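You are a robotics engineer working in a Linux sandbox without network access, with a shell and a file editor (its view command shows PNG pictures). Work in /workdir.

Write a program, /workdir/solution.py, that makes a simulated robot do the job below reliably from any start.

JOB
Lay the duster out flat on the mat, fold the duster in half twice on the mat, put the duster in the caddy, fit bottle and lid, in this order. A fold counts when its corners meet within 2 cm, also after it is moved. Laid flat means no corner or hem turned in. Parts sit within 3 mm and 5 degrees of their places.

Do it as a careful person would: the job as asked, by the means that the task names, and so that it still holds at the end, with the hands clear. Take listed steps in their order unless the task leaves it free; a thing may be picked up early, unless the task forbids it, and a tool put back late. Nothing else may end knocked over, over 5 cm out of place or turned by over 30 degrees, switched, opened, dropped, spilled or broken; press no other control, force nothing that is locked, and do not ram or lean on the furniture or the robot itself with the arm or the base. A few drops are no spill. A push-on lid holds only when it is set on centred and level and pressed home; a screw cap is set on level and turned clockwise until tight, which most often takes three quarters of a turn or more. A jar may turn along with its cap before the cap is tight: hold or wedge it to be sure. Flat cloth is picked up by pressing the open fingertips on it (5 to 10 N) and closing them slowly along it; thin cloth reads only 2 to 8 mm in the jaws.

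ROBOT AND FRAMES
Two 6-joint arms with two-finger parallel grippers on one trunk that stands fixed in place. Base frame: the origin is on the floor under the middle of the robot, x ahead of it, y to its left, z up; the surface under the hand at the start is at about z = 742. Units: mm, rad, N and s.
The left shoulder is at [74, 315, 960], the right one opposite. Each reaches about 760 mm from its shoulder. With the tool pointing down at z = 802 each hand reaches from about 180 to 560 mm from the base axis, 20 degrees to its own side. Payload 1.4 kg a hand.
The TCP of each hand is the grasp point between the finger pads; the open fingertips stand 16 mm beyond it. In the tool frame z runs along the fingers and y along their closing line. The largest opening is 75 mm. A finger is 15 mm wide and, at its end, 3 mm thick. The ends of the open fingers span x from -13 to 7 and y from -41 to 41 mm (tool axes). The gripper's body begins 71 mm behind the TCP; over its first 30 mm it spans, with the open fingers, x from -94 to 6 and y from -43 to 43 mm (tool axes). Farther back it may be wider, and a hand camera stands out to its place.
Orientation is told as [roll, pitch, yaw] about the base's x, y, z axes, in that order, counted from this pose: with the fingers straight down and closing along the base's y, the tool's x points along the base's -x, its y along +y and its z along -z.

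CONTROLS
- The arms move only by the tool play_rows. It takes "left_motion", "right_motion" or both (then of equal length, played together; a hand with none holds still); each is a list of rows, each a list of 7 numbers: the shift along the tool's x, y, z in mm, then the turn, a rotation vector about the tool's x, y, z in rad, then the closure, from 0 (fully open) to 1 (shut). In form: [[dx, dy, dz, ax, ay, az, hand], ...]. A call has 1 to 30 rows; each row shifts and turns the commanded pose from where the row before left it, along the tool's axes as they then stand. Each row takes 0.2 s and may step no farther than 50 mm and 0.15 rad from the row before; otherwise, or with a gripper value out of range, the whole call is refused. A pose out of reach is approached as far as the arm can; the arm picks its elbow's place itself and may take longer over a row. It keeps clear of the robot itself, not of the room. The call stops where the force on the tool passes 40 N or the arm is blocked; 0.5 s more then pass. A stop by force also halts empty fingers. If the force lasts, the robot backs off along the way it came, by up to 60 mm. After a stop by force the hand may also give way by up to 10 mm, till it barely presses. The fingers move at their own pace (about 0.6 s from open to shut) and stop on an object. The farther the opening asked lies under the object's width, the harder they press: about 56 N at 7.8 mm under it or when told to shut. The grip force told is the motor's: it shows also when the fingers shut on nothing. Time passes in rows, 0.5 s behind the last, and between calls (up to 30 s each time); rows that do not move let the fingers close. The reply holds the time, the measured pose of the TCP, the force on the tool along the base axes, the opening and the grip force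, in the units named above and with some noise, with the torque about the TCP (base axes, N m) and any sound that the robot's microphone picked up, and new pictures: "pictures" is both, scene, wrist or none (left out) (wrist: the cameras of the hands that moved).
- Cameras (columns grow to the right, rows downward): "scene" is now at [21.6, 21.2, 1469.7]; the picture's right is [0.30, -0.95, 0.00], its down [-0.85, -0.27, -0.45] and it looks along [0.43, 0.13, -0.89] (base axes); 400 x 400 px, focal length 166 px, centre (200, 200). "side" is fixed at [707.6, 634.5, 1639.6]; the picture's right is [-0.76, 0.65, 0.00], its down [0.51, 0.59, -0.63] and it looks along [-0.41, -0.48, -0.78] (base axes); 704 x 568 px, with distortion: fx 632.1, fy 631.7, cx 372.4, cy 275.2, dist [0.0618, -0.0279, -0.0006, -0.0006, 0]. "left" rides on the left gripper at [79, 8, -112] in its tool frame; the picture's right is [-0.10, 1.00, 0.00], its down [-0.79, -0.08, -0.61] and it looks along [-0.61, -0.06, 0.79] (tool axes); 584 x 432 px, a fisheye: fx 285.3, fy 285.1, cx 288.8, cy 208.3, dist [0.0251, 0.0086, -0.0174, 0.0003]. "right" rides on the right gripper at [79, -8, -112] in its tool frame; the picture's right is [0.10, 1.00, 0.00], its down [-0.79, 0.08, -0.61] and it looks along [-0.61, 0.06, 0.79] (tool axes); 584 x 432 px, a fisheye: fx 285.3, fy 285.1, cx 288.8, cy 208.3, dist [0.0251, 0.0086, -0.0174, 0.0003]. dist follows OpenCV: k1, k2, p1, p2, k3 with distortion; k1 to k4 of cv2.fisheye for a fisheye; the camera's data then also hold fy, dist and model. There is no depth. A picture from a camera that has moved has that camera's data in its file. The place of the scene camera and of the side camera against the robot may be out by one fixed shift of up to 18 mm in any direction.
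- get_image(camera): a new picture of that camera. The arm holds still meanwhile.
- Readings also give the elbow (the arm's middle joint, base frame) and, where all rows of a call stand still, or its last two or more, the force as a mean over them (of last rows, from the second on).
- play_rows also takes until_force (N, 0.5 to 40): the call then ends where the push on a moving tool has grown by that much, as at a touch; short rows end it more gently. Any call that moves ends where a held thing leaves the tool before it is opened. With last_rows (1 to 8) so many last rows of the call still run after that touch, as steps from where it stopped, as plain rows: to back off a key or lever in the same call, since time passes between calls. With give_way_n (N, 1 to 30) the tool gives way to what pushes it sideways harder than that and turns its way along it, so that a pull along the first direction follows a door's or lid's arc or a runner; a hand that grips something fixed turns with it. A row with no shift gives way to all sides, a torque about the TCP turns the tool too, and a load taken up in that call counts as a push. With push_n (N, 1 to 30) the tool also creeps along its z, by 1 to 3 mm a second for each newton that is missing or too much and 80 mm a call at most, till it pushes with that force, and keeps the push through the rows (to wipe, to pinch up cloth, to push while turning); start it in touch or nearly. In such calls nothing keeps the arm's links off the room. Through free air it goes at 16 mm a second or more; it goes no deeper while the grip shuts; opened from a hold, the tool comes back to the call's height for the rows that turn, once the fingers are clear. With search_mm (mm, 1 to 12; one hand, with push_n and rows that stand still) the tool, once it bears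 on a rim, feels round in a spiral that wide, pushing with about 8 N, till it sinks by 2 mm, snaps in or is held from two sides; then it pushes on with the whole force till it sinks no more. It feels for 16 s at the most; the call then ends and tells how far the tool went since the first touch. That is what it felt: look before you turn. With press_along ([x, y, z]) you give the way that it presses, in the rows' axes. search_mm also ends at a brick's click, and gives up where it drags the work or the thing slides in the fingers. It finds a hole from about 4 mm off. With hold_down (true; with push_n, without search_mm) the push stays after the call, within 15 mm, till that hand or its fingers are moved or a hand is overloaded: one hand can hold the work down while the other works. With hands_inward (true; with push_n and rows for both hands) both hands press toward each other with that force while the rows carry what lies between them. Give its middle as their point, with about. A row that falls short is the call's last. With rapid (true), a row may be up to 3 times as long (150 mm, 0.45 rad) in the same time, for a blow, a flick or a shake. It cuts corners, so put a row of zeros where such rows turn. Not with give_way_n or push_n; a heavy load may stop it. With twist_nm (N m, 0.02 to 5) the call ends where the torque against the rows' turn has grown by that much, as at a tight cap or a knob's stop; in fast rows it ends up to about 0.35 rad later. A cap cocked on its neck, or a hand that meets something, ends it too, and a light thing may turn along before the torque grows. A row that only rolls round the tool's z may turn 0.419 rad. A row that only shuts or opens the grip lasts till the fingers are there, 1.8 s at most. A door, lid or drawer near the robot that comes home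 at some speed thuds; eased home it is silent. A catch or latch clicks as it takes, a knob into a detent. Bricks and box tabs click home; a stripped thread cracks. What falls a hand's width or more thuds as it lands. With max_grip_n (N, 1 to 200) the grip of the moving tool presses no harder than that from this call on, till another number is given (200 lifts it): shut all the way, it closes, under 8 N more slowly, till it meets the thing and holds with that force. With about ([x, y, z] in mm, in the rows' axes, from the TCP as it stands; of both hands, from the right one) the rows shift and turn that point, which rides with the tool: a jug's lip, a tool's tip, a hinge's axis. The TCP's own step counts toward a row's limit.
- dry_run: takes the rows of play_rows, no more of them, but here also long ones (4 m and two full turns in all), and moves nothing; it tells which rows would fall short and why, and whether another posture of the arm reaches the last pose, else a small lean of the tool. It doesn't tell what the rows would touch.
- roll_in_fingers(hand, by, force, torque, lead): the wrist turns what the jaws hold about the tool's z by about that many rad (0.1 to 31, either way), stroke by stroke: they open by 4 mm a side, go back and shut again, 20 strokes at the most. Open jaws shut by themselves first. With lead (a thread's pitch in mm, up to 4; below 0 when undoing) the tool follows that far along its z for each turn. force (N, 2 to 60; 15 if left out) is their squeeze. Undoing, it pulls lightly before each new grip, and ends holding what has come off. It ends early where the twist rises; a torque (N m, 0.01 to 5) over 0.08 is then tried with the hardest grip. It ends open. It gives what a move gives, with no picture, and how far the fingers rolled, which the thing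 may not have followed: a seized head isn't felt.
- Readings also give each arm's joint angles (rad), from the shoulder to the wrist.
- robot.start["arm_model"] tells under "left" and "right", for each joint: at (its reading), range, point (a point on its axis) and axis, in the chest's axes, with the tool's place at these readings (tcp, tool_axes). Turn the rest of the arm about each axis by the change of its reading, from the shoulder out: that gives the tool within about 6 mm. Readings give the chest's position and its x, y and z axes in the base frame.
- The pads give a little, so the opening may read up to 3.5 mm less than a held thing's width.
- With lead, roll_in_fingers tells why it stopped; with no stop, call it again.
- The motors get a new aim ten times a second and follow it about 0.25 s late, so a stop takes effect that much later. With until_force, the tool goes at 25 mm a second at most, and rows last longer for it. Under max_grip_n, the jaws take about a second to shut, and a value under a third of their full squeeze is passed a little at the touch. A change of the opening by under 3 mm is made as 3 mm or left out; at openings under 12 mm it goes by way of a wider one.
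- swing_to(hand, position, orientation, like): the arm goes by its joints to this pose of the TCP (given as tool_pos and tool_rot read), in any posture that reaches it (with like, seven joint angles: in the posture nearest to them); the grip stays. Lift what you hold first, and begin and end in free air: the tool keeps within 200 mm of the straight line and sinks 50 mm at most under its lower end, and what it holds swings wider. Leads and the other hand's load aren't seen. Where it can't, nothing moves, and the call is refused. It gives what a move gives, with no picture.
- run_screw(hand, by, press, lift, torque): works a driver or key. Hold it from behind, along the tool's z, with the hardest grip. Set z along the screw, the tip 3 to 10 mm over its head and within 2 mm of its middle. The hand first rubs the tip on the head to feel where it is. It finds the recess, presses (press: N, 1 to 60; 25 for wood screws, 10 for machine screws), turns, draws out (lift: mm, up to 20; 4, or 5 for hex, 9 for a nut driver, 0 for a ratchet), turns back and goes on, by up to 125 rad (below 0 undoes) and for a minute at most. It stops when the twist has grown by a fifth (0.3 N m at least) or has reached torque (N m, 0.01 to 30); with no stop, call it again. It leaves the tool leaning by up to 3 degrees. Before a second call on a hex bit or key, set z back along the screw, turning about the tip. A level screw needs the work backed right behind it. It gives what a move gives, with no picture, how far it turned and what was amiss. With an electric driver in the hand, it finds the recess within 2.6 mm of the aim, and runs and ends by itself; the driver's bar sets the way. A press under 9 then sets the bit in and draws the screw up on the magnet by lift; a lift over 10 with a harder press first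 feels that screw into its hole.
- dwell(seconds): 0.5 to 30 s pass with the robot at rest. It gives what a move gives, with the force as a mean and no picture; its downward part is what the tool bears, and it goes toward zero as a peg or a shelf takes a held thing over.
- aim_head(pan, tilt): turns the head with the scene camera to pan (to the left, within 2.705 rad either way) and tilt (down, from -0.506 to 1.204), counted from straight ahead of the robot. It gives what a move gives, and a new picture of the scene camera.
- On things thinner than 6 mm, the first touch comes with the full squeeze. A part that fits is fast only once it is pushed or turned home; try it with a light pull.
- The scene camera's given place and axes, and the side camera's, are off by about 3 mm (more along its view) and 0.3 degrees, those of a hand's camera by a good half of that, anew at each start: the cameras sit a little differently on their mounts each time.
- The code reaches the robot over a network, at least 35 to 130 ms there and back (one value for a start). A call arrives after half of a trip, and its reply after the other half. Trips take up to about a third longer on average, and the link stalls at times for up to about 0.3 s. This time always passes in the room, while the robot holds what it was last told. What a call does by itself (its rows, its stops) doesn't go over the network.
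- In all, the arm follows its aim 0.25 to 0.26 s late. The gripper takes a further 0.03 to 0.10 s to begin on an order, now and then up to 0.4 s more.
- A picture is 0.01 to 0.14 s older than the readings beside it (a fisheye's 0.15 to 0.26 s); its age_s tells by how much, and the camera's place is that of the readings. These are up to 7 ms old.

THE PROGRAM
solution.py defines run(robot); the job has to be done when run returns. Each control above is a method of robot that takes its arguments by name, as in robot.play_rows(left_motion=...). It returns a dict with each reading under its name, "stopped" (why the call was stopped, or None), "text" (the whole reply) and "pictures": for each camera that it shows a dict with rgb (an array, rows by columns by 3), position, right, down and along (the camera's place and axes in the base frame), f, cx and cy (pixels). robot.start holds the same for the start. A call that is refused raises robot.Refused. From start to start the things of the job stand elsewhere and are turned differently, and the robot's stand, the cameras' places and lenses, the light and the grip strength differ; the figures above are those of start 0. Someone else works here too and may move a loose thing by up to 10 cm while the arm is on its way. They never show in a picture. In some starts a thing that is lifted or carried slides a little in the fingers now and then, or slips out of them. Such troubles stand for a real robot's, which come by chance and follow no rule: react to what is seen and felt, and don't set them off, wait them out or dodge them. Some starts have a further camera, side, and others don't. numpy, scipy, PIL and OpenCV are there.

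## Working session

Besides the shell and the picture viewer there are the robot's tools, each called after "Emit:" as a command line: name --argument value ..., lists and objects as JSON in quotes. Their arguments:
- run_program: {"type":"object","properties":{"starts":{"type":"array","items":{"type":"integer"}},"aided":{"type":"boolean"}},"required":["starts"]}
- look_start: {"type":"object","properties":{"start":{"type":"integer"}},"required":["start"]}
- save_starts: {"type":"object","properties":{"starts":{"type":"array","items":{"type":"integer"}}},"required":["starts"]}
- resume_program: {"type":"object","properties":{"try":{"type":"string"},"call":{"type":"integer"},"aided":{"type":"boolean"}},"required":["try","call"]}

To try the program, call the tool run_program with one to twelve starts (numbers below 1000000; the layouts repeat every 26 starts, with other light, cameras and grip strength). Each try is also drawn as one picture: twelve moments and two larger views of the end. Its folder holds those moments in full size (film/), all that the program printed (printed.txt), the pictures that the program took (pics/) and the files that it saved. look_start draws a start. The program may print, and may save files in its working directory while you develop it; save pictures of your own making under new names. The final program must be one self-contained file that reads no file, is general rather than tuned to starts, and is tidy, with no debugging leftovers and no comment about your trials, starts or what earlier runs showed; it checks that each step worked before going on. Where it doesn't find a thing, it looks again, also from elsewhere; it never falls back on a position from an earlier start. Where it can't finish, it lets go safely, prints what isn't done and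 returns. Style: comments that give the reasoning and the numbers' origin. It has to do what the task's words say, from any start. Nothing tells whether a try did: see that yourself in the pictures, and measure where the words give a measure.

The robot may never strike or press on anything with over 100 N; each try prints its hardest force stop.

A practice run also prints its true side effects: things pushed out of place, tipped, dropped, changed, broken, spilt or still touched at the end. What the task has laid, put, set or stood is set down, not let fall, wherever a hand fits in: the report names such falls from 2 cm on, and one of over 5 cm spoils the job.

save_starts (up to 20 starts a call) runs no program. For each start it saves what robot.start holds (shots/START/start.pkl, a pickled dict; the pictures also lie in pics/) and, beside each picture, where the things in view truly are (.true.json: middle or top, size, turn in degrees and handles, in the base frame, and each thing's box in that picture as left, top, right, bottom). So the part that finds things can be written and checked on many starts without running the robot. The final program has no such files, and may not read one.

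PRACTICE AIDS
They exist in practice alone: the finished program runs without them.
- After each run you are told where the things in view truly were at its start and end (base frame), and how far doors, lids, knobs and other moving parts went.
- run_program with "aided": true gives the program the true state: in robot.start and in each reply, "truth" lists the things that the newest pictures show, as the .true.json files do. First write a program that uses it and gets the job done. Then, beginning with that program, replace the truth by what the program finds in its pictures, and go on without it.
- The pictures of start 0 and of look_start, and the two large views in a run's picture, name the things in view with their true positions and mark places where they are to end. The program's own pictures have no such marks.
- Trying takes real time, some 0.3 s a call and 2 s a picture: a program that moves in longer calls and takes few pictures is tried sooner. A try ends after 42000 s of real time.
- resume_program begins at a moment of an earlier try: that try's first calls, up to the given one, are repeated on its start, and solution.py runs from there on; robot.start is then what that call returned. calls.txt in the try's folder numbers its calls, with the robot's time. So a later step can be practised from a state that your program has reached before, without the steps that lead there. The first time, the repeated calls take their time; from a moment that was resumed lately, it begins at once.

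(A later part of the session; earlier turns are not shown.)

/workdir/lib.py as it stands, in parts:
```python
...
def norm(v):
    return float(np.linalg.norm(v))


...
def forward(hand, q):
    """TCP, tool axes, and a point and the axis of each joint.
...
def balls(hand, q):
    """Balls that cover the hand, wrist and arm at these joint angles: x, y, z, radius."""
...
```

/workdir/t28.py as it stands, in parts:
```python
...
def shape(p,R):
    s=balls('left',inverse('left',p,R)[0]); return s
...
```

```bash
cd /workdir; grep -h -B4 -A2 "SHORT" runs/050_start8[13]/dev.txt | grep -v "view\|  tips" | cut -c1-420; sed -n 140,310p src/p07_pinching.py
```

```text
[35 84s] second 0.20 [(0.03, 294), (0.24, 142), (0.21, 291)]
[41 96s] PINCH left Corner [494.6 -12.8 744. ] q 0.15 angle 1.04 own 0 7.01 bite 45 draw 0.00 cost 0.40 yaw -100 pitch 0.50 shift [ 0.7 -1.1  0. ] err [-1.4  0.7  1.3] F [-2.8  1.2  8.6]
[42 98s] STOPPED stopped in row 5 (left hand): the held thing left the tool; the commanded pose is now the measured one | 
[42 98s] SHORT [] gap 157.29 [[0.597, 1.171, 0.881, 0.817, 1.079, -1.104], [0.039, 0.017, 2.546, 0.313, 1.05, -1.139]]
[44 101s] lifted [3.8]
[48 109s] lay way 1 start -173.97 end 151.03 twist 0.79 width 289.50 overhang [20. 20.] cost 0.00
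--
[70 149s] PINCH left Corner [536.4 163.  758.1] q 0.09 angle 0.44 own 0 7.00 bite 45 draw 0.00 cost 0.66 yaw -71 pitch 0.20 shift [-0.9  0.2  0. ] err [-1.3  2.1  0.4] F [ 1.6 -0.5  8. ]
[70 149s] PINCH right Corner [365.4 -29.1 745.5] q 0.77 angle 1.70 own 1 4.17 bite 42 draw -21.00 cost 0.45 yaw 37 pitch -0.00 shift [-1.5 -1.2  0. ] err [-0.3  0.1  3.3] F [3.3 1.5 9. ]
[71 151s] STOPPED stopped in row 5 (left hand): the held thing left the tool; the commanded pose is now the measured one | 
[71 151s] SHORT [] gap 10.77 [[0.344, 1.098, 1.01, 0.855, 1.376, -0.886], [0.643, 0.966, 1.286, 0.883, 1.549, -0.097]]
[73 154s] lifted [4.2, 2.7]
[76 161s] lay way -1 start 225.00 end -108.97 twist 0.63 width 215.93 overhang [28.2 48. ] cost 0.45
--
[228 485s] flat? lack [5.  4.9 4.2 6.5] bulge [4.4 4.  2.4 6.5] out 8.32 yaw -0.08
[228 485s] flat? lack [5.  4.9 4.2 6.5] bulge [4.4 4.  2.4 6.5] out 8.32 yaw -0.08
[228 485s] IRON [ 223.1 -118.5] [ 512.1 -143. ] lack 4.96 bulge 4.36 slack 5.71 outward 26.32 aside [ 0. -0.] insets (11, 11)
[233 498s] pressed left err [-4.5 -2.7  5.2] F [ 0.6 -1.6  7.3] right err [-1.2  1.8  1.9] F [3.8 1.4 7.4]
[234 500s] SHORT ["row 5 (row 5: the arm would meet the robot's body; short by 16.0 mm and 0.052 rad)"] gap 30.51 [[1.098, 0.881, 1.436, 0.652, 1.031, -1.329], [0.225, 1.068, 1.097, 0.964, 1.576, 1.098]]
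[234 500s] FAILED row 5 (row 5: the arm would meet the robot's body; short by 16.0 mm and 0.052 rad)
[238 508s] INSTEP left [-6.9  6.5 -4.2]
--
[264 559s] SHORT ['row 4 (row 4: the arm would meet the other arm; short by 17.0 mm and 0.105 rad)'] gap 3.01 [[0.962, 0.496, 1.771, 0.472, 1.895, -0.103], [0.34, 1.34, 0.624, 0.91, 1.12, 0.478]]
[264 559s] FAILED row 4 (row 4: the arm would meet the other arm; short by 17.0 mm and 0.105 rad)
[265 561s] SHORT ['row 4 (row 4: the arm would meet the other arm; short by 14.0 mm and 0.052 rad)'] gap 5.51 [[0.962, 0.494, 1.772, 0.475, 1.895, -0.123], [0.332, 1.339, 0.643, 0.986, 1.013, 0.478]]
[265 561s] FAILED retreat row 4 (row 4: the arm would meet the other arm; short by 14.0 mm and 0.052 rad)
[273 575s] INSTEP left [-13.5  -6.2 -14.7]
--
[368 826s] flat? lack [36.7 12.9  1.9  6.3] bulge [8.5 7.1 6.9 2.8] out -20.66 yaw 0.08
[368 826s] flat? lack [36.7 12.9  1.9  6.3] bulge [8.5 7.1 6.9 2.8] out -20.66 yaw 0.08
[368 826s] IRON [238.8 -39. ] [496.2 -18.1] lack 36.68 bulge 8.50 slack 9.59 outward 5.56 aside [0. 0.] insets (11, 11)
[373 839s] pressed right err [-5.   3.6  3.4] F [0.7 1.9 9.3] left err [ 1.6 -3.3  3.5] F [ 1.6 -1.1  6.5]
[374 840s] SHORT ["row 3 (row 3: the arm would meet the robot's body; short by 11.0 mm and 0.052 rad)"] gap 25.85 [[0.606, 1.201, 0.828, 0.829, 1.554, -0.016], [0.92, 0.473, 2.177, 0.339, 1.186, -1.42]]
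[374 840s] FAILED row 3 (row 3: the arm would meet the robot's body; short by 11.0 mm and 0.052 rad)
[378 848s] INSTEP left [-7.  -0.5  0.3]
--
[398 882s] flat? lack [17.   4.1  4.7  3.7] bulge [ 2.8 11.9  4.   2. ] out -10.67 yaw 0.02
[398 882s] flat? lack [17.   4.1  4.7  3.7] bulge [ 2.8 11.9  4.   2. ] out -10.67 yaw 0.02
[398 882s] IRON [242.5 -49.4] [520.4 -42.9] lack 17.03 bulge 2.79 slack 3.91 outward 0.00 aside [0. 0.] insets (11, 11)
[403 892s] pressed right err [-7.   0.9  2. ] F [2.  0.3 7.8] left err [ 4.4 -1.4  4.3] F [-1.  -0.1  5.5]
[404 893s] SHORT ["row 1 (row 1: the arm would meet the robot's body; short by 19.0 mm and 0.07 rad)"] gap 20.67 [[0.608, 1.227, 0.792, 0.751, 1.556, -0.02], [0.949, 0.474, 2.167, 0.37, 1.292, -1.363]]
[404 893s] FAILED row 1 (row 1: the arm would meet the robot's body; short by 19.0 mm and 0.07 rad)
[407 900s] TIME UP
        edges = np.flatnonzero(cloth[:-1] & ~cloth[1:] & ~sighting.blind[cells][1:])
        shifts = [at(steps[edge] * spot.out, 0) for edge in edges]
    if shifts:
        return min(shifts, key=norm)
    inner, outer = (sighting.cell(spot.tip[:2] + np.outer(reach, spot.out)) for reach in ((-14, -32), (22, 45)))
    return np.zeros(3) if (sighting.cloth | sighting.hidden)[inner].any() and not sighting.cloth[outer].all() else None


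def pinch(rig, grips, force=PRESS, lift=30):
    """Pinches up the duster with {hand: grip}, and tells which hands got hold of it.

    Someone may have moved it while the arm was on its way, so each hand looks again from close by."""
    for hand, grip in grips.items():
        rig.arms[hand].closure, rig.arms[hand].grip = 1 - grip.bite / OPENING, grip
    rig.swing({hand: grip.approach() for hand, grip in grips.items()}, still=3)
    shifts = {hand: find_again(rig.look(hand), grip.spot) if grip.spot else np.zeros(3) for hand, grip in grips.items()}
    if any(shift is None for shift in shifts.values()):
        raise Failed("the duster is no longer where it was")

    def over(height):
        return {hand: grip.over(height).moved(shifts[hand]) for hand, grip in grips.items()}

    rig.line((over(40), 25), (over(12), 14), still=1)
    rig.settle(grips, tries=1)
    rig.line((over(2), 10))
    rig.press(grips, force)
    dev_pinch(rig, grips, shifts) #DEV
    rig.rub({hand: grip.shift(grip.stance) for hand, grip in grips.items()}, dict.fromkeys(grips, 0.0), force, 6, still=2)
    rig.line((rig.shifted(grips, 10 * UP), 8), (rig.shifted(grips, lift * UP), 15))
    say('lifted', [rig.arms[h].width for h in grips]) #DEV
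    missed = [hand for hand in grips if hand not in holding(rig)]
    if missed:  # a mere wisp of cloth must not be dragged off
        rig.grip(dict.fromkeys(missed, 30))
    return [hand for hand in grips if hand not in missed]


def take_hold(rig, grips):
    """Pinches; a hand that misses tries the other ways of pinching its spot."""
    pinch(rig, grips)
    for hand, grip in grips.items():
        for style in range(1, len(PINCHES)):
            if hand in holding(rig):
                break
            # Like the first in yaw, as the way on was planned with that.
            choices = [g for g in spot_grips(rig, hand, grip.spot, style) if grips_gap(rig, {hand: g}) > 0]
            if choices:
                pinch(rig, {hand: min(choices, key=lambda g: g.cost + abs(wrap(g.stance.yaw - grip.stance.yaw)))})
    return holding(rig)


def let_go(rig, hands, wider=22):
    """Opens on the mat as the pinch closed, and further, which smooths its ridge out again; then rises."""
    arms = {hand: rig.arms[hand] for hand in hands}
    widths = {hand: min(arm.grip.bite + wider, OPENING) for hand, arm in arms.items()}
    rig.press(hands, 2.5)
    rig.rub({hand: -arm.grip.shift(arm.stance) * widths[hand] / arm.grip.bite for hand, arm in arms.items()}, widths, 2.5, 7)
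    rise(rig, hands)


def rise(rig, hands):
    for hand in hands:
        rig.arms[hand].grip = None
    rig.line((rig.shifted(hands, 20 * UP), 10), (rig.shifted(hands, 100 * UP), 40))


class Stroke:
    """A shut fingertip's way on the duster: it presses at `start`, drags by each of `legs`, and hops on by each of `dabs`."""

    def __init__(self, start, legs, dabs=()):
        self.start, self.legs, self.dabs = start, legs, dabs

    def stages(self, stance):
        high = [stance.moved(height * UP) for height in (60, 12)]
        return high + [stance.moved(at(shift, 0)) for shift in np.cumsum([(0, 0), *self.legs, *self.dabs], axis=0)]


def plan_strokes(rig, hands, strokes):
    """Which of these hands makes which stroke, as {hand: (stance, stroke)}; None if they can't."""
    best = np.inf, None
    for order in permutations(hands, len(strokes)):
        tasks = dict(zip(order, strokes))
        found = [stances_at(rig, hand, stroke.start, bearing(hand, stroke.start) + np.array([0, 1.3, -1.3]))[:4]
                 for hand, stroke in tasks.items()]
        for choice in product(*found):
            starts = rig.kept_apart({hand: stance for hand, (_, stance) in zip(order, choice)})
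            cost = sum(cost + norm(starts[hand].pointing() - stance.pointing()) for hand, (cost, stance) in zip(order, choice))
            steps = [dict(zip(order, stage)) for stage in zip(*(tasks[hand].stages(starts[hand]) for hand in order))]
            if cost < best[0] and rig.stance_gap(*steps) > -3:
                best = cost, {hand: (starts[hand], tasks[hand]) for hand in order}
    return best[1]


def make_strokes(rig, plan, force, friction, exact=False):
    stages = [dict(zip(plan, stage)) for stage in zip(*(stroke.stages(stance) for stance, stroke in plan.values()))]
    for hand in plan:
        rig.arms[hand].closure = 1.0
    rig.swing(stages[0])
    rig.line((stages[1], 20), still=1)
    rig.settle(plan, tries=1)
    rig.line((stages[2], 10))
    rig.press(plan, force)
    say('pressed', *[x for hand in plan for x in (hand, 'err', rig.arms[hand].tips() - plan[hand][1].start, 'F', rig.arms[hand].force)]) #DEV
    rig.slide([dict(zip(plan, shifts)) for shifts in zip(*(stroke.legs for _, stroke in plan.values()))], force, friction, exact)
    for shifts in zip(*(stroke.dabs for _, stroke in plan.values())):
        ends = {hand: rig.arms[hand].stance.moved(at(shift, 0)) for hand, shift in zip(plan, shifts)}
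        rig.line((rig.shifted(plan, 8 * UP), 5), ({hand: end.moved(7 * UP) for hand, end in ends.items()}, 7), (ends, 8))
        rig.press(plan, force, still=0)
    rise(rig, plan)


class TwoHands:
    """Both hands on the duster, to be moved and turned as one."""

    MOST = 1.8      # a hand's yaw from its bearing

    def __init__(self, stances):
        self.stances = stances
        left, right = stances["left"].tips, stances["right"].tips
        self.width, self.middle, self.line = norm(left - right), (left + right)[:2] / 2, heading(left - right)

    def yaw(self, hand, place, twist):
        """The hand's yaw, counted from its bearing, when it has turned along with the duster."""
        stance = self.stances[hand]
        home = bearing(hand, stance.tips)
        return wrap(stance.yaw - home) + twist + home - bearing(hand, place)

    def over(self, middle, height, twist, width):
        places = {hand: middle + side * along(self.line + twist) * width / 2 for hand, side in SIDE.items()}
        return {hand: Stance(at(place, MAT_Z + height), bearing(hand, place) + np.clip(self.yaw(hand, place, twist), -self.MOST, self.MOST))
                for hand, place in places.items()}


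def set_down(rig):
    """Lowers whatever the hands still hold of the duster, well inside the mat's edges, and lets go."""
    hands = holding(rig)
    if hands:
        middle = np.mean([rig.arms[hand].stance.tips for hand in hands], axis=0)
        shift = at(rig.floor.nearest(middle, 130) - middle[:2], 0)
        # From over the caddy it must first clear the rim, hanging at full length.
        up = max(1020 - middle[2], 0) * UP if rig.floor.outside(middle) > 20 else 0 * UP
        rig.line((rig.shifted(hands, up), 30), (rig.shifted(hands, up + shift), 30),
                 ({hand: s.raised_to(MAT_Z + 8) for hand, s in rig.shifted(hands, shift).items()}, 20))
        let_go(rig, hands, 0)


def retreat(rig):
    """After a knock or a failed step: lets go, and gets both hands up and away."""
    for attempt in range(4):
        try:
            if attempt < 2:
                set_down(rig)
            rig.grip(dict.fromkeys(SIDE, 55), still=2, max_grip_n=200)
            for arm in rig.arms.values():
                arm.grip = None
            low = [hand for hand, arm in rig.arms.items() if arm.stance.tips[2] < 850]
            if low and (attempt % 2 or rig.arms_gap({}) > -5):
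                rig.follow([{hand: backed(rig.arms[hand].goal, distance) for hand in low} for distance in (25, 70)])
            park(rig, SIDE)
            return
        except Failed as failure:
            print("while backing off:", failure)
            say('FAILED retreat', failure) #DEV
```

```bash
cd /workdir; sed -n '/^\[244 /,/^\[266 /p' runs/050_start81/dev.txt | grep -v "  tips" | cut -c1-200; cat > t94.py <<'E'
from lib import *
L=np.array([0.962, 0.496, 1.771, 0.472, 1.895, -0.103]); R=np.array([0.34, 1.34, 0.624, 0.91, 1.12, 0.478])
a,b=balls('left',L),balls('right',R); d=np.linalg.norm(a[:,None,:3]-b[:,:3],axis=2)-a[:,None,3]-b[:,3]
for k in np.argsort(d.ravel())[:6]: i,j=divmod(k,d.shape[1]); print(i,j,d[i,j].round(),a[i].round(),b[j].round())
print(forward('left',L)[0],forward('right',R)[0])
E
python3 t94.py; grep -n "floor" src/p0[456]*.py src/p1*.py; cat src/p11_main.py
```

```text
[244 516s] view 41 look_at right 353 [ 0.4 -0.1 -0.3 -0.1  0.  -0.1] [[253, 142, 743], [544, 113, 744], [520, -182, 744], [231, -151, 743]] 0.99
[244 516s] ROUND 8 spread 0.98 true 0.99 top 752.00 gaps [292.4 296.  290.7 293.8 419.8 409.5] unseen 0 [1.0, 0.98, 0.92, 0.77]
[244 516s] flat? lack [7.5 4.  7.2 7.3] bulge [2.4 3.2 2.5 3.9] out -19.61 yaw -0.12
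[244 516s] STATE 0_244
[244 516s] flat? lack [7.5 4.  7.2 7.3] bulge [2.4 3.2 2.5 3.9] out -19.61 yaw -0.12
[244 516s] SKEW shear -5.48 shifts -21.09 -0.00 lead 5.07 pitch -0.00 -0.20
[244 516s] plan 4.95 [('left', array([392.78828083, 107.26199365, 742.        ]), -2.16, -0.0), ('right', array([ 369.48268698, -142.8461222 ,  743.19201598]), -1.66, -0.2)]
[247 530s] view 42 pinch left 346 [ 0.4 -1.2 -1.   0.1  0.  -0.1] [[253, 142, 743], [544, 113, 744], [520, -182, 744], [231, -151, 743]] 0.99
[248 530s] view 43 pinch right 329 [-0.8  0.3 -0.   0.   0.   0.1] [[253, 142, 743], [544, 113, 744], [520, -182, 744], [231, -151, 743]] 0.99
[252 535s] PINCH left Spot [394.7 128.2 744. ] q 0.00 angle 0.00 own 1 143.57 bite 44.00 draw 0.00 cost 0.00 yaw -123 pitch -0.00 shift [-0.1 -1.   0. ] err [-1.   0.6  2. ] F [ 1.3 -1.   6.8]
[252 535s] PINCH right Spot [ 367.6 -162.8  744. ] q 0.00 angle 0.00 own 3 143.59 bite 44.00 draw 0.00 cost 0.64 yaw -95 pitch -0.20 shift [0.1 1.  0. ] err [-1.   0.8  3.4] F [ 2.7 -1.6 11.3]
[254 539s] lifted [1.9, 2.3]
[254 539s] drape [430.  50.] twist 1.49 way [-17.5 -98.5] run 160 width 249.19 cost 2.28
[256 542s] view 44 draped_side   [[407, 122, 771], [419, 126, 772], [381, -161, 772], [371, -159, 771]] 0.10
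[260 553s] view 45 laid left 0 [0. 0. 0. 0. 0. 0.] [[308, 117, 743], [303, 143, 752], [590, 69, 748], [587, 76, 743]] 0.45
[261 553s] view 46 laid right 0 [0. 0. 0. 0. 0. 0.] [[308, 117, 743], [303, 143, 751], [590, 69, 748], [587, 76, 743]] 0.45
[264 559s] SHORT ['row 4 (row 4: the arm would meet the other arm; short by 17.0 mm and 0.105 rad)'] gap 3.01 [[0.962, 0.496, 1.771, 0.472, 1.895, -0.103], [0.34, 1.34, 0.624, 0.91, 1.12, 0.478]]
[264 559s] FAILED row 4 (row 4: the arm would meet the other arm; short by 17.0 mm and 0.105 rad)
[265 561s] SHORT ['row 4 (row 4: the arm would meet the other arm; short by 14.0 mm and 0.052 rad)'] gap 5.51 [[0.962, 0.494, 1.772, 0.475, 1.895, -0.123], [0.332, 1.339, 0.643, 0.986, 1.013, 0.478]]
[265 561s] FAILED retreat row 4 (row 4: the arm would meet the other arm; short by 14.0 mm and 0.052 rad)
[273 575s] INSTEP left [-13.5  -6.2 -14.7]
[275 577s] INSTEP right [-7.  -1.7 -2.9]
[278 584s] view 47 look_at left 319 [-0.3 -0.1 -0.3 -0.   0.1 -0.1] [[310, 120, 743], [307, 146, 751], [553, 12, 750], [556, 22, 743]] 0.40
[279 584s] view 48 look_at right 249 [ 0.5 -0.5 -0.4 -0.1 -0.1 -0. ] [[310, 120, 743], [307, 146, 751], [553, 12, 750], [556, 22, 743]] 0.40
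[279 584s] ROUND 9 spread 0.38 true 0.40 top 778.00 gaps [ 27.4 280.1  12.6 264.8 266.  278.3] unseen 0 [0.92, 0.66, 0.66, 0.24]
[279 584s] flat? lack [ 87.6 186.4  23.7 161.7] bulge [15.   6.1 31.9  1.4] out -16.36 yaw -0.32
[279 584s] flat? lack [ 87.6 186.4  23.7 161.7] bulge [15.   6.1 31.9  1.4] out -16.36 yaw -0.32
[279 584s] flat? lack [ 87.6 186.4  23.7 161.7] bulge [15.   6.1 31.9  1.4] out -16.36 yaw -0.32
[279 584s] pair 0.18 0.18
[282 594s] view 49 pinch right 227 [ 0.2 -0.2  0.2  0.  -0.1  0.1] [[310, 120, 743], [307, 146, 751], [553, 12, 750], [556, 22, 743]] 0.40
[286 598s] PINCH right Corner [271.5  13.2 755.1] q 0.92 angle 1.67 own 0 118.21 bite 42 draw -21.00 cost 0.00 yaw 71 pitch -0.00 shift [-0.2 -0.4  0. ] err [0.8 2.  4.1] F [-0.8 -1.5  9.2]
[288 602s] lifted [3.4]
[295 625s] view 50 look_at left 332 [ 0.   0.2 -0.   0.1 -0.1 -0. ] [[308, -222, 745], [272, -230, 759], [377, -21, 764], [383, -56, 743]] 0.24
[295 625s] second 0.21 [(0.03, 222), (0.22, 222), (0.07, 190), (0.06, 180), (0.01, 152)]
[297 632s] view 51 pinch left 225 [-0.4 -0.6 -0.1 -0.  -0.  -0.1] [[307, -222, 744], [271, -230, 759], [377, -21, 764], [383, -56, 743]] 0.24
[301 637s] PINCH left Corner [373.5 -25.5 744. ] q 0.22 angle 1.46 own 2 5.19 bite 42 draw -21.00 cost 0.44 yaw 33 pitch -0.00 shift [0. 0. 0.] err [-1.7 -0.5  2.3] F [ 2.2 -1.5  8. ]
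[303 641s] lifted [3.0]
[309 651s] lay way 1 start -173.97 end 151.03 twist 0.47 width 234.89 overhang [20. 20.] cost 0.00
[316 669s] view 52 look_at left 256 [-0.  -0.3 -0.2 -0.1  0.  -0. ] [[420, -89, 743], [416, -66, 743], [465, 143, 751], [512, 111, 752]] 0.33
[317 669s] view 53 look_at right 242 [-0.2  0.2 -0.2  0.1 -0.   0. ] [[420, -89, 743], [416, -66, 743], [465, 143, 751], [512, 111, 752]] 0.33
[317 669s] ROUND 10 spread 0.30 true 0.33 top 774.00 gaps [ 23.3 214.8  56.9 220.3 236.5 201.6] unseen 0 [0.31, 0.3, 0.17, 0.14]
[317 669s] flat? lack [259.9  45.3 177.1   7.7] bulge [ 9.8 28.  26.8 38.7] out -18.12 yaw 0.01
[317 669s] flat? lack [259.9  45.3 177.1   7.7] bulge [ 9.8 28.  26.8 38.7] out -18.12 yaw 0.01
[317 669s] flat? lack [259.9  45.3 177.1   7.7] bulge [ 9.8 28.  26.8 38.7] out -18.12 yaw 0.01
[320 676s] view 54 pinch right 248 [-0.1 -0.6 -0.1 -0.  -0.   0.1] [[420, -89, 743], [416, -66, 743], [465, 143, 751], [512, 111, 752]] 0.33
[323 680s] PINCH right Corner [ 453.  -158.4  752.6] q 0.30 angle 1.51 own 0 80.23 bite 42 draw 21.00 cost 0.00 yaw 20 pitch -0.00 shift [ 0.5 -1.1  0. ] err [-0.7  1.1  3.7] F [-3.9 -1.   8.9]
[325 684s] lifted [2.7]
[332 708s] view 55 look_at left 370 [-0.2 -0.2  0.3 -0.  -0.  -0.1] [[303, -207, 743], [283, -217, 743], [367, -31, 753], [382, -84, 745]] 0.24
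[332 708s] second 0.18 [(0.03, 213), (0.18, 213), (0.08, 198), (0.03, 199)]
[334 714s] view 56 pinch left 179 [-0.  -0.7  0.  -0.1 -0.  -0. ] [[303, -207, 743], [283, -217, 743], [367, -31, 753], [382, -84, 745]] 0.24
[338 719s] PINCH left Corner [360.7 -32.1 744. ] q 0.30 angle 1.42 own 2 2.58 bite 42 draw -21.00 cost 0.00 yaw 26 pitch -0.00 shift [0. 0. 0.] err [-0.3 -2.4  3.6] F [ 0.4 -0.1  8.4]
[340 723s] lifted [1.9]
[347 734s] lay way 1 start -173.97 end 151.03 twist 0.39 width 265.53 overhang [20. 20.] cost 0.00
[354 752s] view 57 look_at left 225 [ 0.1 -0.1 -0.2  0.  -0.   0.1] [[454, -153, 756], [429, -99, 745], [492, 157, 743], [329, -5, 751]] 0.46
[355 752s] view 58 look_at right 210 [-0.  -0.  -0.1  0.   0.   0. ] [[454, -153, 756], [429, -99, 745], [492, 157, 743], [329, -5, 751]] 0.46
[355 752s] ROUND 11 spread 0.44 true 0.46 top 768.00 gaps [ 60.5 263.6 229.9 193.8 312.6 137.4] unseen 0 [0.4, 0.37, 0.36, 0.11]
[355 752s] flat? lack [181.8  -8.1  69.3 126.4] bulge [ 7.2 16.9 12.4  7.9] out -4.53 yaw -0.05
[355 752s] flat? lack [181.8  -8.1  69.3 126.4] bulge [ 7.2 16.9 12.4  7.9] out -4.53 yaw -0.05
[355 752s] flat? lack [181.8  -8.1  69.3 126.4] bulge [ 7.2 16.9 12.4  7.9] out -4.53 yaw -0.05
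[355 752s] pair 0.17 0.07
[357 758s] view 59 pinch left 0 [0. 0. 0. 0. 0. 0.] [[454, -153, 756], [429, -99, 745], [492, 157, 743], [329, -5, 751]] 0.46
[358 758s] view 60 pinch right 320 [-0.2  0.2 -0.1  0.  -0.   0. ] [[454, -153, 756], [429, -99, 745], [492, 157, 743], [329, -5, 751]] 0.46
[362 763s] PINCH left Corner [486.9 156.7 743.5] q 0.37 angle 1.81 own 2 3.54 bite 42 draw -21.00 cost 0.94 yaw -71 pitch -0.00 shift [0.  0.2 0. ] err [0.5 1.7 0.9] F [ 1.  -1.8  6.9]
[362 763s] PINCH right Corner [ 540.  -143.3  742.9] q 0.40 angle 2.10 own 0 93.30 bite 42 draw 21.00 cost 1.10 yaw 111 pitch -0.00 shift [-0.3  0.3  0. ] err [-0.8 -0.8  3.5] F [-5.4 -2.5 10.1]
[364 767s] lifted [2.3, 2.3]
[368 774s] lay way 1 start -173.97 end 142.41 twist -0.16 width 299.46 overhang [43.1 48.1] cost 0.00
[375 795s] view 61 look_at left 298 [ 0.   0.7  0.4 -0.  -0.  -0. ] [[430, -225, 746], [475, -94, 751], [565, 151, 743], [334, 53, 754]] 0.69
[376 795s] view 62 look_at right 236 [-0.8  0.1  0.6  0.   0.1  0.1] [[430, -225, 746], [475, -94, 751], [565, 151, 743], [334, 53, 754]] 0.69
[376 795s] ROUND 12 spread 0.67 true 0.69 top 773.00 gaps [138.6 261.1 251.2 294.2 399.5 203.7] unseen 0 [0.91, 0.55, 0.33, 0.19]
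[376 795s] flat? lack [157.4 -23.9  49.9   4.5] bulge [ 4.1 14.8 14.2  7.8] out -11.04 yaw 0.38
[376 795s] flat? lack [157.4 -23.9  49.9   4.5] bulge [ 4.1 14.8 14.2  7.8] out -11.04 yaw 0.38
[376 795s] flat? lack [157.4 -23.9  49.9   4.5] bulge [ 4.1 14.8 14.2  7.8] out -11.04 yaw 0.38
[376 795s] pair 0.58 0.08
[378 799s] view 63 pinch left 302 [ 0.2 -0.  -0.1  0.1 -0.  -0. ] [[430, -225, 746], [475, -94, 751], [565, 151, 743], [334, 53, 754]] 0.69
[379 799s] view 64 pinch right 223 [-0.2  0.3 -0.1 -0.1  0.   0.1] [[430, -225, 746], [475, -94, 751], [565, 151, 743], [334, 53, 754]] 0.69
[383 804s] PINCH left Corner [330.1  54.8 754. ] q 0.91 angle 1.74 own 3 6.16 bite 42 draw 21.00 cost 0.32 yaw -63 pitch -0.00 shift [-1.6 -1.7  0. ] err [-0.1  1.1  1.4] F [0.4 0.2 7.3]
[383 804s] PINCH right Corner [ 425.5 -220.7  744.7] q 0.55 angle 1.36 own 0 1.49 bite 42 draw 21.00 cost 1.21 yaw -56 pitch -0.00 shift [-0.4 -2.6  0. ] err [-0.9  0.3  3.6] F [ 0.2 -0.7 10.1]
[385 808s] lifted [2.3, 0.8]
[388 811s] view 65 pinch right 221 [-0.4  0.4 -0.4 -0.   0.   0. ] [[426, -213, 747], [473, -91, 745], [565, 151, 743], [363, 69, 759]] 0.59
[392 816s] PINCH right Corner [ 425.5 -220.7  744.7] q 0.55 angle 1.36 own 0 7.76 bite 46 draw 23.00 cost 0.60 yaw -56 pitch -0.00 shift [-0.   8.4  0. ] err [-0.8  0.5  3.4] F [ 1.2  0.2 10.7]
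[394 819s] lifted [2.3]
[397 826s] lay way -1 start 225.00 end -108.97 twist -0.37 width 253.21 overhang [47.6 44.1] cost 0.23
[404 846s] view 66 look_at left 322 [-0.3 -0.1  0.1 -0.1 -0.   0. ] [[235, -180, 743], [493, -167, 743], [503, 124, 743], [215, 117, 743]] 0.92
[405 846s] view 67 look_at right 231 [-0.5  0.   0.2  0.1  0.1  0.1] [[235, -180, 743], [493, -167, 743], [503, 124, 743], [215, 117, 743]] 0.92
[405 846s] ROUND 13 spread 0.91 true 0.92 top 761.00 gaps [258.3 291.2 288.1 297.7 405.3 397.4] unseen 0 [0.78, 0.78, 0.64, 0.61]
[405 846s] flat? lack [43.   7.9 12.4  2.7] bulge [11.3  6.4  2.5  3.3] out -35.40 yaw 0.04
[405 846s] flat? lack [43.   7.9 12.4  2.7] bulge [11.3  6.4  2.5  3.3] out -35.40 yaw 0.04
[405 846s] IRON [212.4 118.5] [ 231.6 -173.2] lack 2.69 bulge 3.31 slack 27.67 outward 31.76 aside [ 0. -0.] insets (11, 11)
[410 858s] pressed left err [-4.5  7.4  1.6] F [-0.1 -0.6  5.4] right err [-8.3  3.3  2.8] F [ 0.   0.9 10.5]
[411 860s] slid left lacking [-27.2  -5.7] z 744.51 F [ 1.  -6.1 -1.3] right lacking [-28.3  -6.3] z 746.97 F [2.4 5.4 3.1]
[418 874s] view 68 look_at left 372 [ 0.2  0.2  0.1  0.  -0.   0.2] [[226, -189, 743], [493, -167, 743], [500, 125, 743], [208, 107, 747]] 0.95
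[419 874s] view 69 look_at right 245 [-0.8 -0.2  0.5 -0.   0.1  0. ] [[226, -189, 743], [493, -167, 743], [500, 125, 743], [208, 107, 747]] 0.95
[419 874s] ROUND 14 spread 0.94 true 0.95 top 756.00 gaps [267.9 292.1 292.6 296.6 416.7 395.4] unseen 0 [0.9, 0.9, 0.78, 0.61]
[419 874s] flat? lack [33.1  9.   5.3  4. ] bulge [7.2 7.8 4.2 3.3] out -35.40 yaw 0.08
[419 874s] flat? lack [33.1  9.   5.3  4. ] bulge [7.2 7.8 4.2 3.3] out -35.40 yaw 0.08
[419 874s] IRON [ 222.7 -182.7] [ 483.8 -161.6] lack 33.14 bulge 7.16 slack 6.51 outward 15.16 aside [0. 0.] insets (11, 11)
[424 884s] pressed right err [-8.3  2.5  3.3] F [-0.5 -0.6 11. ] left err [ 3.4 -2.   4.9] F [ 1.7 -2.3  6.7]
[425 887s] slid right lacking [-18.4  -4.8] z 747.92 F [-1.2  3.7  7.2] left lacking [20.6  4.3] z 748.57 F [-3.4  1.6  8.5]
[431 901s] TIME UP
13 17 10.0 [ 322.  -76. 1037.   44.] [ 380. -187. 1011.   74.]
13 18 13.0 [ 322.  -76. 1037.   44.] [ 321. -208. 1020.   76.]
6 17 39.0 [322. -85. 946.  21.] [ 380. -187. 1011.   74.]
13 16 44.0 [ 322.  -76. 1037.   44.] [ 439. -166. 1001.   64.]
2 17 45.0 [326. -39. 945.  52.] [ 380. -187. 1011.   74.]
6 18 47.0 [322. -85. 946.  21.] [ 321. -208. 1020.   76.]
[348.32492554 -13.45667334 852.1633866 ] [543.96641814 -32.62529977 764.38890804]
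src/p10_parts_work.py:197:    rig.floor = Square(mat.place((0, (left - MAT_HALF) / 2)), mat.yaw, (MAT_HALF, (left + MAT_HALF) / 2))
src/p10_parts_work.py:368:    places = [rig.floor.nearest((x, y), min(part.radius, LID_HALF) + 15) for x in range(300, 601, 50) for y in range(-100, 151, 50)]
src/p10_parts_work.py:377:        place = rig.floor.nearest((400, 60 * SIDE[hand]), 90)


# ----------------------------------------------------------------------------
# The job
# ----------------------------------------------------------------------------

def get_ready(rig):
    for last in (False, False, True):
        try:
            calibrate(rig)
            return take_stock(rig)
        except Failed as failure:
            if last:
                raise
            print("while getting ready:", failure)


def close_caddy(rig):
    """The lid passes close by the bottle, so that is looked at once more."""
    fit_part(rig, Lid)
    if not any(is_fitted(rig, Bottle) for _ in range(3)):
        fit_part(rig, Bottle)


def run(robot):
    rig = Rig(robot)
    steps = [("find the things", get_ready),
             ("lay the duster flat, fold it twice and put it in the caddy", stow_duster),
             ("fit the bottle", lambda rig: fit_part(rig, Bottle)),
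             ("fit the lid", close_caddy)]
    for index, (_, step) in enumerate(steps):
        try:
            step(rig)
        except (Failed, robot.Refused) as failure:
            print("Stopped: %s. Not done: %s." % (failure, "; ".join(name for name, _ in steps[index:])))
            return retreat(rig)
    park(rig, SIDE)
    print("The job is done.")
```

```bash
cd /workdir; sed -n 150,416p src/p10_parts_work.py
```

```text
def table_places(rig, side):
    """Regions that cover the table within reach, those on one side of the mat first."""
    beside = [(-10, 370), (150, 330), (60, 500), (-80, 300)]
    places = [(x, side * y) for x, y in beside] + [(0, 100), (0, -100)] + [(x, -side * y) for x, y in beside]
    return [Square(rig.mat.place(place), rig.mat.yaw, 160) for place in places]


def note_caddy(rig, caddy):
    rig.caddy = caddy
    rig.room["caddy"] = Square(caddy.centre, caddy.yaw, RIM_HALF + 3), RIM_Z + 2
    rig.room["well"] = Square(well_of(caddy), caddy.yaw, 21), WELL_Z + 2


def locate_caddy(rig):
    """First where it was last seen, then anywhere on the table."""
    known = rig.caddy
    places = [Square(known.centre, 0, 130)] * 2 if known else []
    note_caddy(rig, search(rig, "caddy", lambda view, place: find_caddy(view, place, known), places + table_places(rig, -1)))


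def locate(rig, part):
    """The part's pose: first where it was last seen or let go of, then anywhere on the table."""
    last = rig.room.get(part.name)
    places = [Square(last[0].centre, 0, part.radius + more) for more in (50, 130)] if last else []
    side = 1 if last is None or last[0].centre[1] > 0 else -1
    p, rot = search(rig, part.name, lambda view, _: part.find(view, rig.mat), places + table_places(rig, side))
    if stands(p, rot):
        p[2] = MAT_Z if rig.mat.outside(p) < 0 else TABLE_Z
    rig.room.update(part.boxes(p, rot))
    return p, rot


def stands(p, rot):
    return p[2] < MAT_Z + 6 and rot[2, 2] > 0.99


def take_stock(rig):
    """Finds the things round the mat, so that hands and duster keep off them."""
    locate(rig, Lid)
    bottle = rig.mat.local(locate(rig, Bottle)[0])
    locate_caddy(rig)
    del rig.room["things"]
    mat = rig.mat
    rig.room.update(leaflet_boxes(mat, max(MAT_HALF, bottle[0] + 16)))
    # The lid may lie partly on the mat, and the duster could sweep the bottle over.
    left = np.clip(min(mat.local(rig.room["lid"][0].corners())[:, 1].min() - 8, bottle[1] - 45), DUSTER / 2, MAT_HALF)
    rig.floor = Square(mat.place((0, (left - MAT_HALF) / 2)), mat.yaw, (MAT_HALF, (left + MAT_HALF) / 2))


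class Transfer:
    """One hand's way of taking a part from one pose to another; `grasp` is None if there is none."""

    def __init__(self, rig, hand, part, source, target):
        self.rig, self.hand, self.part, self.source = rig, hand, part, source
        self.own = {name: rig.room.pop(name) for name in part.boxes(*source) if name in rig.room}
        self.height = self.clear_height(source[0], target[0])
        self.grasp, self.target = self.plan(target)
        rig.room.update(self.own)
        self.hold = None

    def clear_height(self, a, b):
        """It is carried low, but over whatever stands in its way."""
        way = np.linspace(a, b, 40)
        tops = [top for name, (box, top) in self.rig.room.items()
                if "leaflet" not in name and box.distance(way).min() < self.part.radius + 15]
        return max([MAT_Z] + tops) + 18 + 0.06 * self.part.radius

    def grasps(self):
        """Poses of the tool at the part, those with the least forward swing first."""
        p, rot = self.source
        axis = rot[:, 2]
        point = p + self.part.grip_height * axis
        if axis[2] < 0.5:   # a bottle on its side; the fingertips stay clear of the table
            return [(point + 4 * UP, facing(heading(axis) + back, pitch))
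                    for pitch in sorted(np.arange(-0.8, 0.81, 0.1), key=abs) for back in (0, np.pi)]
        lean, home = turn(np.cross(UP, axis)), bearing(self.hand, p)
        return [(point, lean @ facing(home + yaw, pitch))
                for pitch in np.arange(0, 1.3, 0.05) for yaw in sorted(np.arange(-0.9, 0.91, 0.15), key=abs)]

    def workable(self, pose, rise):
        return all(reaches(self.hand, *other, spare=22) for other in (pose, (pose[0] + rise * UP, pose[1]), backed(pose, 80))) \
            and self.rig.room_gap(self.hand, inverse(self.hand, *pose)[0]) > 0

    def plan(self, target):
        """The first grasp with which the hand can also set the part at the target, turned in one of the ways it fits."""
        def twist(pose):
            return abs(wrap(heading(pose[1][:, 1]) - np.pi / 2 - bearing(self.hand, pose[0])))

        rise = max(self.height, self.part.rim + 35) - target[0][2]
        for grasp in self.grasps():
            if self.workable(grasp, max(self.height - self.source[0][2], 20)):
                hold = Hold(grasp, self.source)
                angles = np.arange(0, 6.28, self.part.step) if target[1][2, 2] > 0.5 else [0]
                ends = [hold.tool(target[0], turn(angle * UP) @ target[1]) for angle in angles]
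                for end in sorted(ends, key=twist):
                    if (twist(end) < 0.9 or self.source[1][2, 2] < 0.5) and self.workable(end, rise):
                        return grasp, hold.part(end)
        return None, None

    def carry(self, *legs, still=0):
        """Each leg is the part's place and axes, the mm to a row, and maybe a force that it bears with."""
        arm = self.rig.arms[self.hand]
        (p, rot), commands = self.hold.part(arm.goal), []
        for to_p, to_rot, step, *force in legs:
            spin = turn_vector(to_rot @ rot.T)
            count = int(np.ceil(max(norm(to_p - p) / step, norm(spin) / np.clip(step / 100, 0.03, 0.1), 1)))
            for share in np.arange(1, count + 1) / count:
                pose = self.hold.tool(p + share * (to_p - p), turn(share * spin) @ rot)
                commands.append((arm.pushing(pose, sum(force, np.zeros(3)), self.hold.offset), arm.closure))
            p, rot = to_p, to_rot
        try:
            self.rig.play({self.hand: commands}, still)
        finally:
            lost = arm.width < self.part.width - 12
            if lost:
                self.rig.room.update(self.part.boxes(at(self.hold.part(arm.pose())[0], MAT_Z), np.eye(3)))
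                self.hold = None
        if lost:
            raise Failed("the %s slipped out of the jaws" % self.part.name)

    def pick(self, unmoved):
        """Someone may have moved the part while the arm was on its way, so the hand looks again from close by.

        Should that look show nothing, it goes on only if two looks from afar have found the part `unmoved`."""
        rig, hand, part, arm = self.rig, self.hand, self.part, self.rig.arms[self.hand]
        park(rig, [OTHER[hand]])
        arm.closure, arm.grip = 0.0, None
        rig.swing({hand: backed(self.grasp, 80)}, still=3)
        seen = part.find_near(rig.look(hand), self.source) or (self.source if unmoved else None)
        if seen is None or norm((seen[0] - self.source[0])[:2]) > 20 or seen[1][:, 2] @ self.source[1][:, 2] < 0.95:
            raise Failed("the %s is no longer where it was" % part.name)
        shift = at(seen[0] - self.source[0], 0)
        grasp, self.source = (self.grasp[0] + shift, self.grasp[1]), (self.source[0] + shift, seen[1])
        rig.follow([{hand: backed(grasp, distance)} for distance in (60, 40, 22, 10, 0)], still=1)
        rig.settle([hand], within=1.0, tries=2)
        rig.grip({hand: part.width + 10})
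        rig.grip({hand: 0}, still=1, max_grip_n=part.squeeze)
        say('picked', part.name, hand, shift, arm.width, 'pitch', float(np.arccos(-grasp[1][2, 2]))) #DEV
        if abs(arm.width - part.width) > 10:
            self.release()
            raise Failed("the jaws missed the %s" % part.name)
        self.hold = Hold(arm.pose(), self.source)
        for name in self.own:
            del rig.room[name]

    def bring(self, p, rot, low):
        """Up, across and down to this height over a place; there a picture shows how the part now sits in the jaws."""
        here, axes = self.hold.part(self.rig.arms[self.hand].goal)
        height = max(self.clear_height(here, p), here[2] + 15 * (self.source[0][2] > MAT_Z + 6), low)
        self.carry((at(here, height), axes, 18), (at(p, height), rot, 35), (at(p, low), rot, 18), still=2)
        view = self.rig.look(self.hand, learn=False)
        self.hold = Hold(view.tool, self.part.in_hand(view, self.hold.part(view.tool)))
        return view

    def release(self):
        rig, hand = self.rig, self.hand
        rig.grip({hand: self.part.width + 8}, still=1, max_grip_n=200)
        self.hold = None
        rig.grip({hand: self.part.width + 28})
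        rig.follow([{hand: backed(rig.arms[hand].goal, distance)} for distance in (10, 25, 50, 80)], still=2)

    def set_down(self, p, rot):
        self.bring(p, rot, p[2] + 18)
        self.carry((p + 8 * UP, rot, 6), still=1)
        self.rig.settle([self.hand], tries=1)
        self.carry((p - 4 * UP, rot, 3), still=1)    # the soft arm takes up the 4 mm
        self.rig.room.update(self.part.boxes(p, rot))
        self.release()

    def fit(self):
        """Fits the part, and tells whether it sits in its place.

        The arm is good to 3 mm and the gap is about 1 mm. So the part goes in tilted and short of
        its place, slides 8 mm (about 1 N on the soft wrist) against the wall at its low side, and is righted."""
        rig, hand, part, arm = self.rig, self.hand, self.part, self.rig.arms[self.hand]
        rot = self.target[1]
        for attempt in range(3):
            view = self.bring(part.seat(rig.caddy)[0], rot, part.rim + part.hover)
            note_caddy(rig, part.caddy_under(view, self.hold.part(view.tool), rig.caddy))
            p, leads = part.seat(rig.caddy)[0], part.leads(rig.caddy)
            lead = at(leads[attempt % len(leads)], 0)
            tilted, mouth = turn(part.tilt * np.cross(UP, lead)) @ rot, at(p, part.rim)
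            short, low = mouth - part.shy * lead, -part.dip * UP
            self.carry((short + 14 * UP, tilted, 15), still=1)
            rig.settle([hand], within=1.0, tries=2)
            say('over', self.hold.part(arm.pose())[0] - short) #DEV
            self.carry((short + low, tilted, 3), still=1) #DEV
            say('dipped', self.hold.part(arm.pose())[0] - short) #DEV
            self.carry((short + low, tilted, 3), (mouth + 8 * lead + low - UP, tilted, 2),
                       (mouth + 6 * lead + low - 4 * UP, rot, 2), (mouth - 18 * UP, rot, 3), still=2)
            say('eased', self.hold.part(arm.pose())[0] - mouth, arm.force) #DEV
            if self.hold.part(arm.pose())[0][2] > part.rim - 5:
                dev_part(rig, hand, part) #DEV
                continue
            self.carry((p, rot, 6), (p, rot, 6, -part.press / 2 * UP), (p, rot, 6, -part.press * UP), still=2)
            say('pressed', self.hold.part(arm.pose())[0] - p, arm.force, arm.width) #DEV
            self.carry((p, rot, 6), still=1)
            dev_part(rig, hand, part) #DEV
            # The light caddy may have given way a little.
            note_caddy(rig, Square(rig.caddy.centre + (self.hold.part(arm.pose())[0] - p)[:2], rig.caddy.yaw, RIM_HALF))
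            rig.room.update(part.boxes(*part.seat(rig.caddy)))
            self.release()
            return part.is_home(rig.look(hand), rig.caddy) or is_fitted(rig, part)
        self.set_down(*self.source)
        return False


def is_fitted(rig, part):
    views = look_at(rig, ["right"], spread_over(Square(part.seat(rig.caddy)[0], 0, part.radius + 20), 800), 300)
    return part.is_home(views[0], rig.caddy)


def staging(rig, part, pose):
    """A hand's way of standing the part on the mat, at a place from which the right one can fit it.

    A fallen bottle can be stood up only if its cap points toward the robot; else it is first laid down that way."""
    seat = part.seat(rig.caddy)
    places = [rig.floor.nearest((x, y), min(part.radius, LID_HALF) + 15) for x in range(300, 601, 50) for y in range(-100, 151, 50)]
    others = [box for name, (box, _) in rig.room.items() if name not in part.boxes(*pose)]
    places = [place for place in sorted({tuple(np.round(p)) for p in places}, key=lambda p: norm(np.subtract(p, (380, 0))))[:12]
              if min(box.distance(place) for box in others) > part.radius + 10]
    for place, hand in product(places, SIDE):
        transfer = Transfer(rig, hand, part, pose, (at(place, MAT_Z), seat[1]))
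        if transfer.grasp is not None and Transfer(rig, "right", part, transfer.target, seat).grasp is not None:
            return transfer
    for off, hand in product((0, 0.7, -0.7, 1.3, -1.3, 1.8, -1.8), SIDE) if pose[1][2, 2] < 0.5 else []:
        place = rig.floor.nearest((400, 60 * SIDE[hand]), 90)
        transfer = Transfer(rig, hand, part, pose, lying(place, bearing(hand, place) + np.pi + off))
        if transfer.grasp is not None:
            return transfer
    raise Failed("the %s is out of reach" % part.name)


def fit_part(rig, part):
    """Only the left hand reaches the part and only the right one the caddy, so it goes by way of the mat."""
    before = np.full(3, np.inf)
    for _ in range(14):
        transfer = None
        try:
            pose = locate(rig, part)
            unmoved, before = norm(pose[0] - before) < 5, pose[0]
            if stands(*pose) and Transfer(rig, "right", part, pose, part.seat(rig.caddy)).grasp is not None:
                locate_caddy(rig)
                transfer = Transfer(rig, "right", part, pose, part.seat(rig.caddy))
            if transfer is None or transfer.grasp is None:
                transfer = staging(rig, part, pose)
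                transfer.pick(unmoved)
                transfer.set_down(*transfer.target)
            else:
                transfer.pick(unmoved)
                if transfer.fit():
                    return
        except Failed as failure:
            print("while fitting the %s: %s" % (part.name, failure))
            say('FAILED', failure) #DEV
            if transfer is not None and transfer.hold is not None:
                put_back(transfer)
            retreat(rig)
    raise Failed("the %s is not fitted" % part.name)


def put_back(transfer):
    try:
        transfer.set_down(*transfer.source)
    except Failed as failure:
        print("while putting the %s back: %s" % (transfer.part.name, failure))
```

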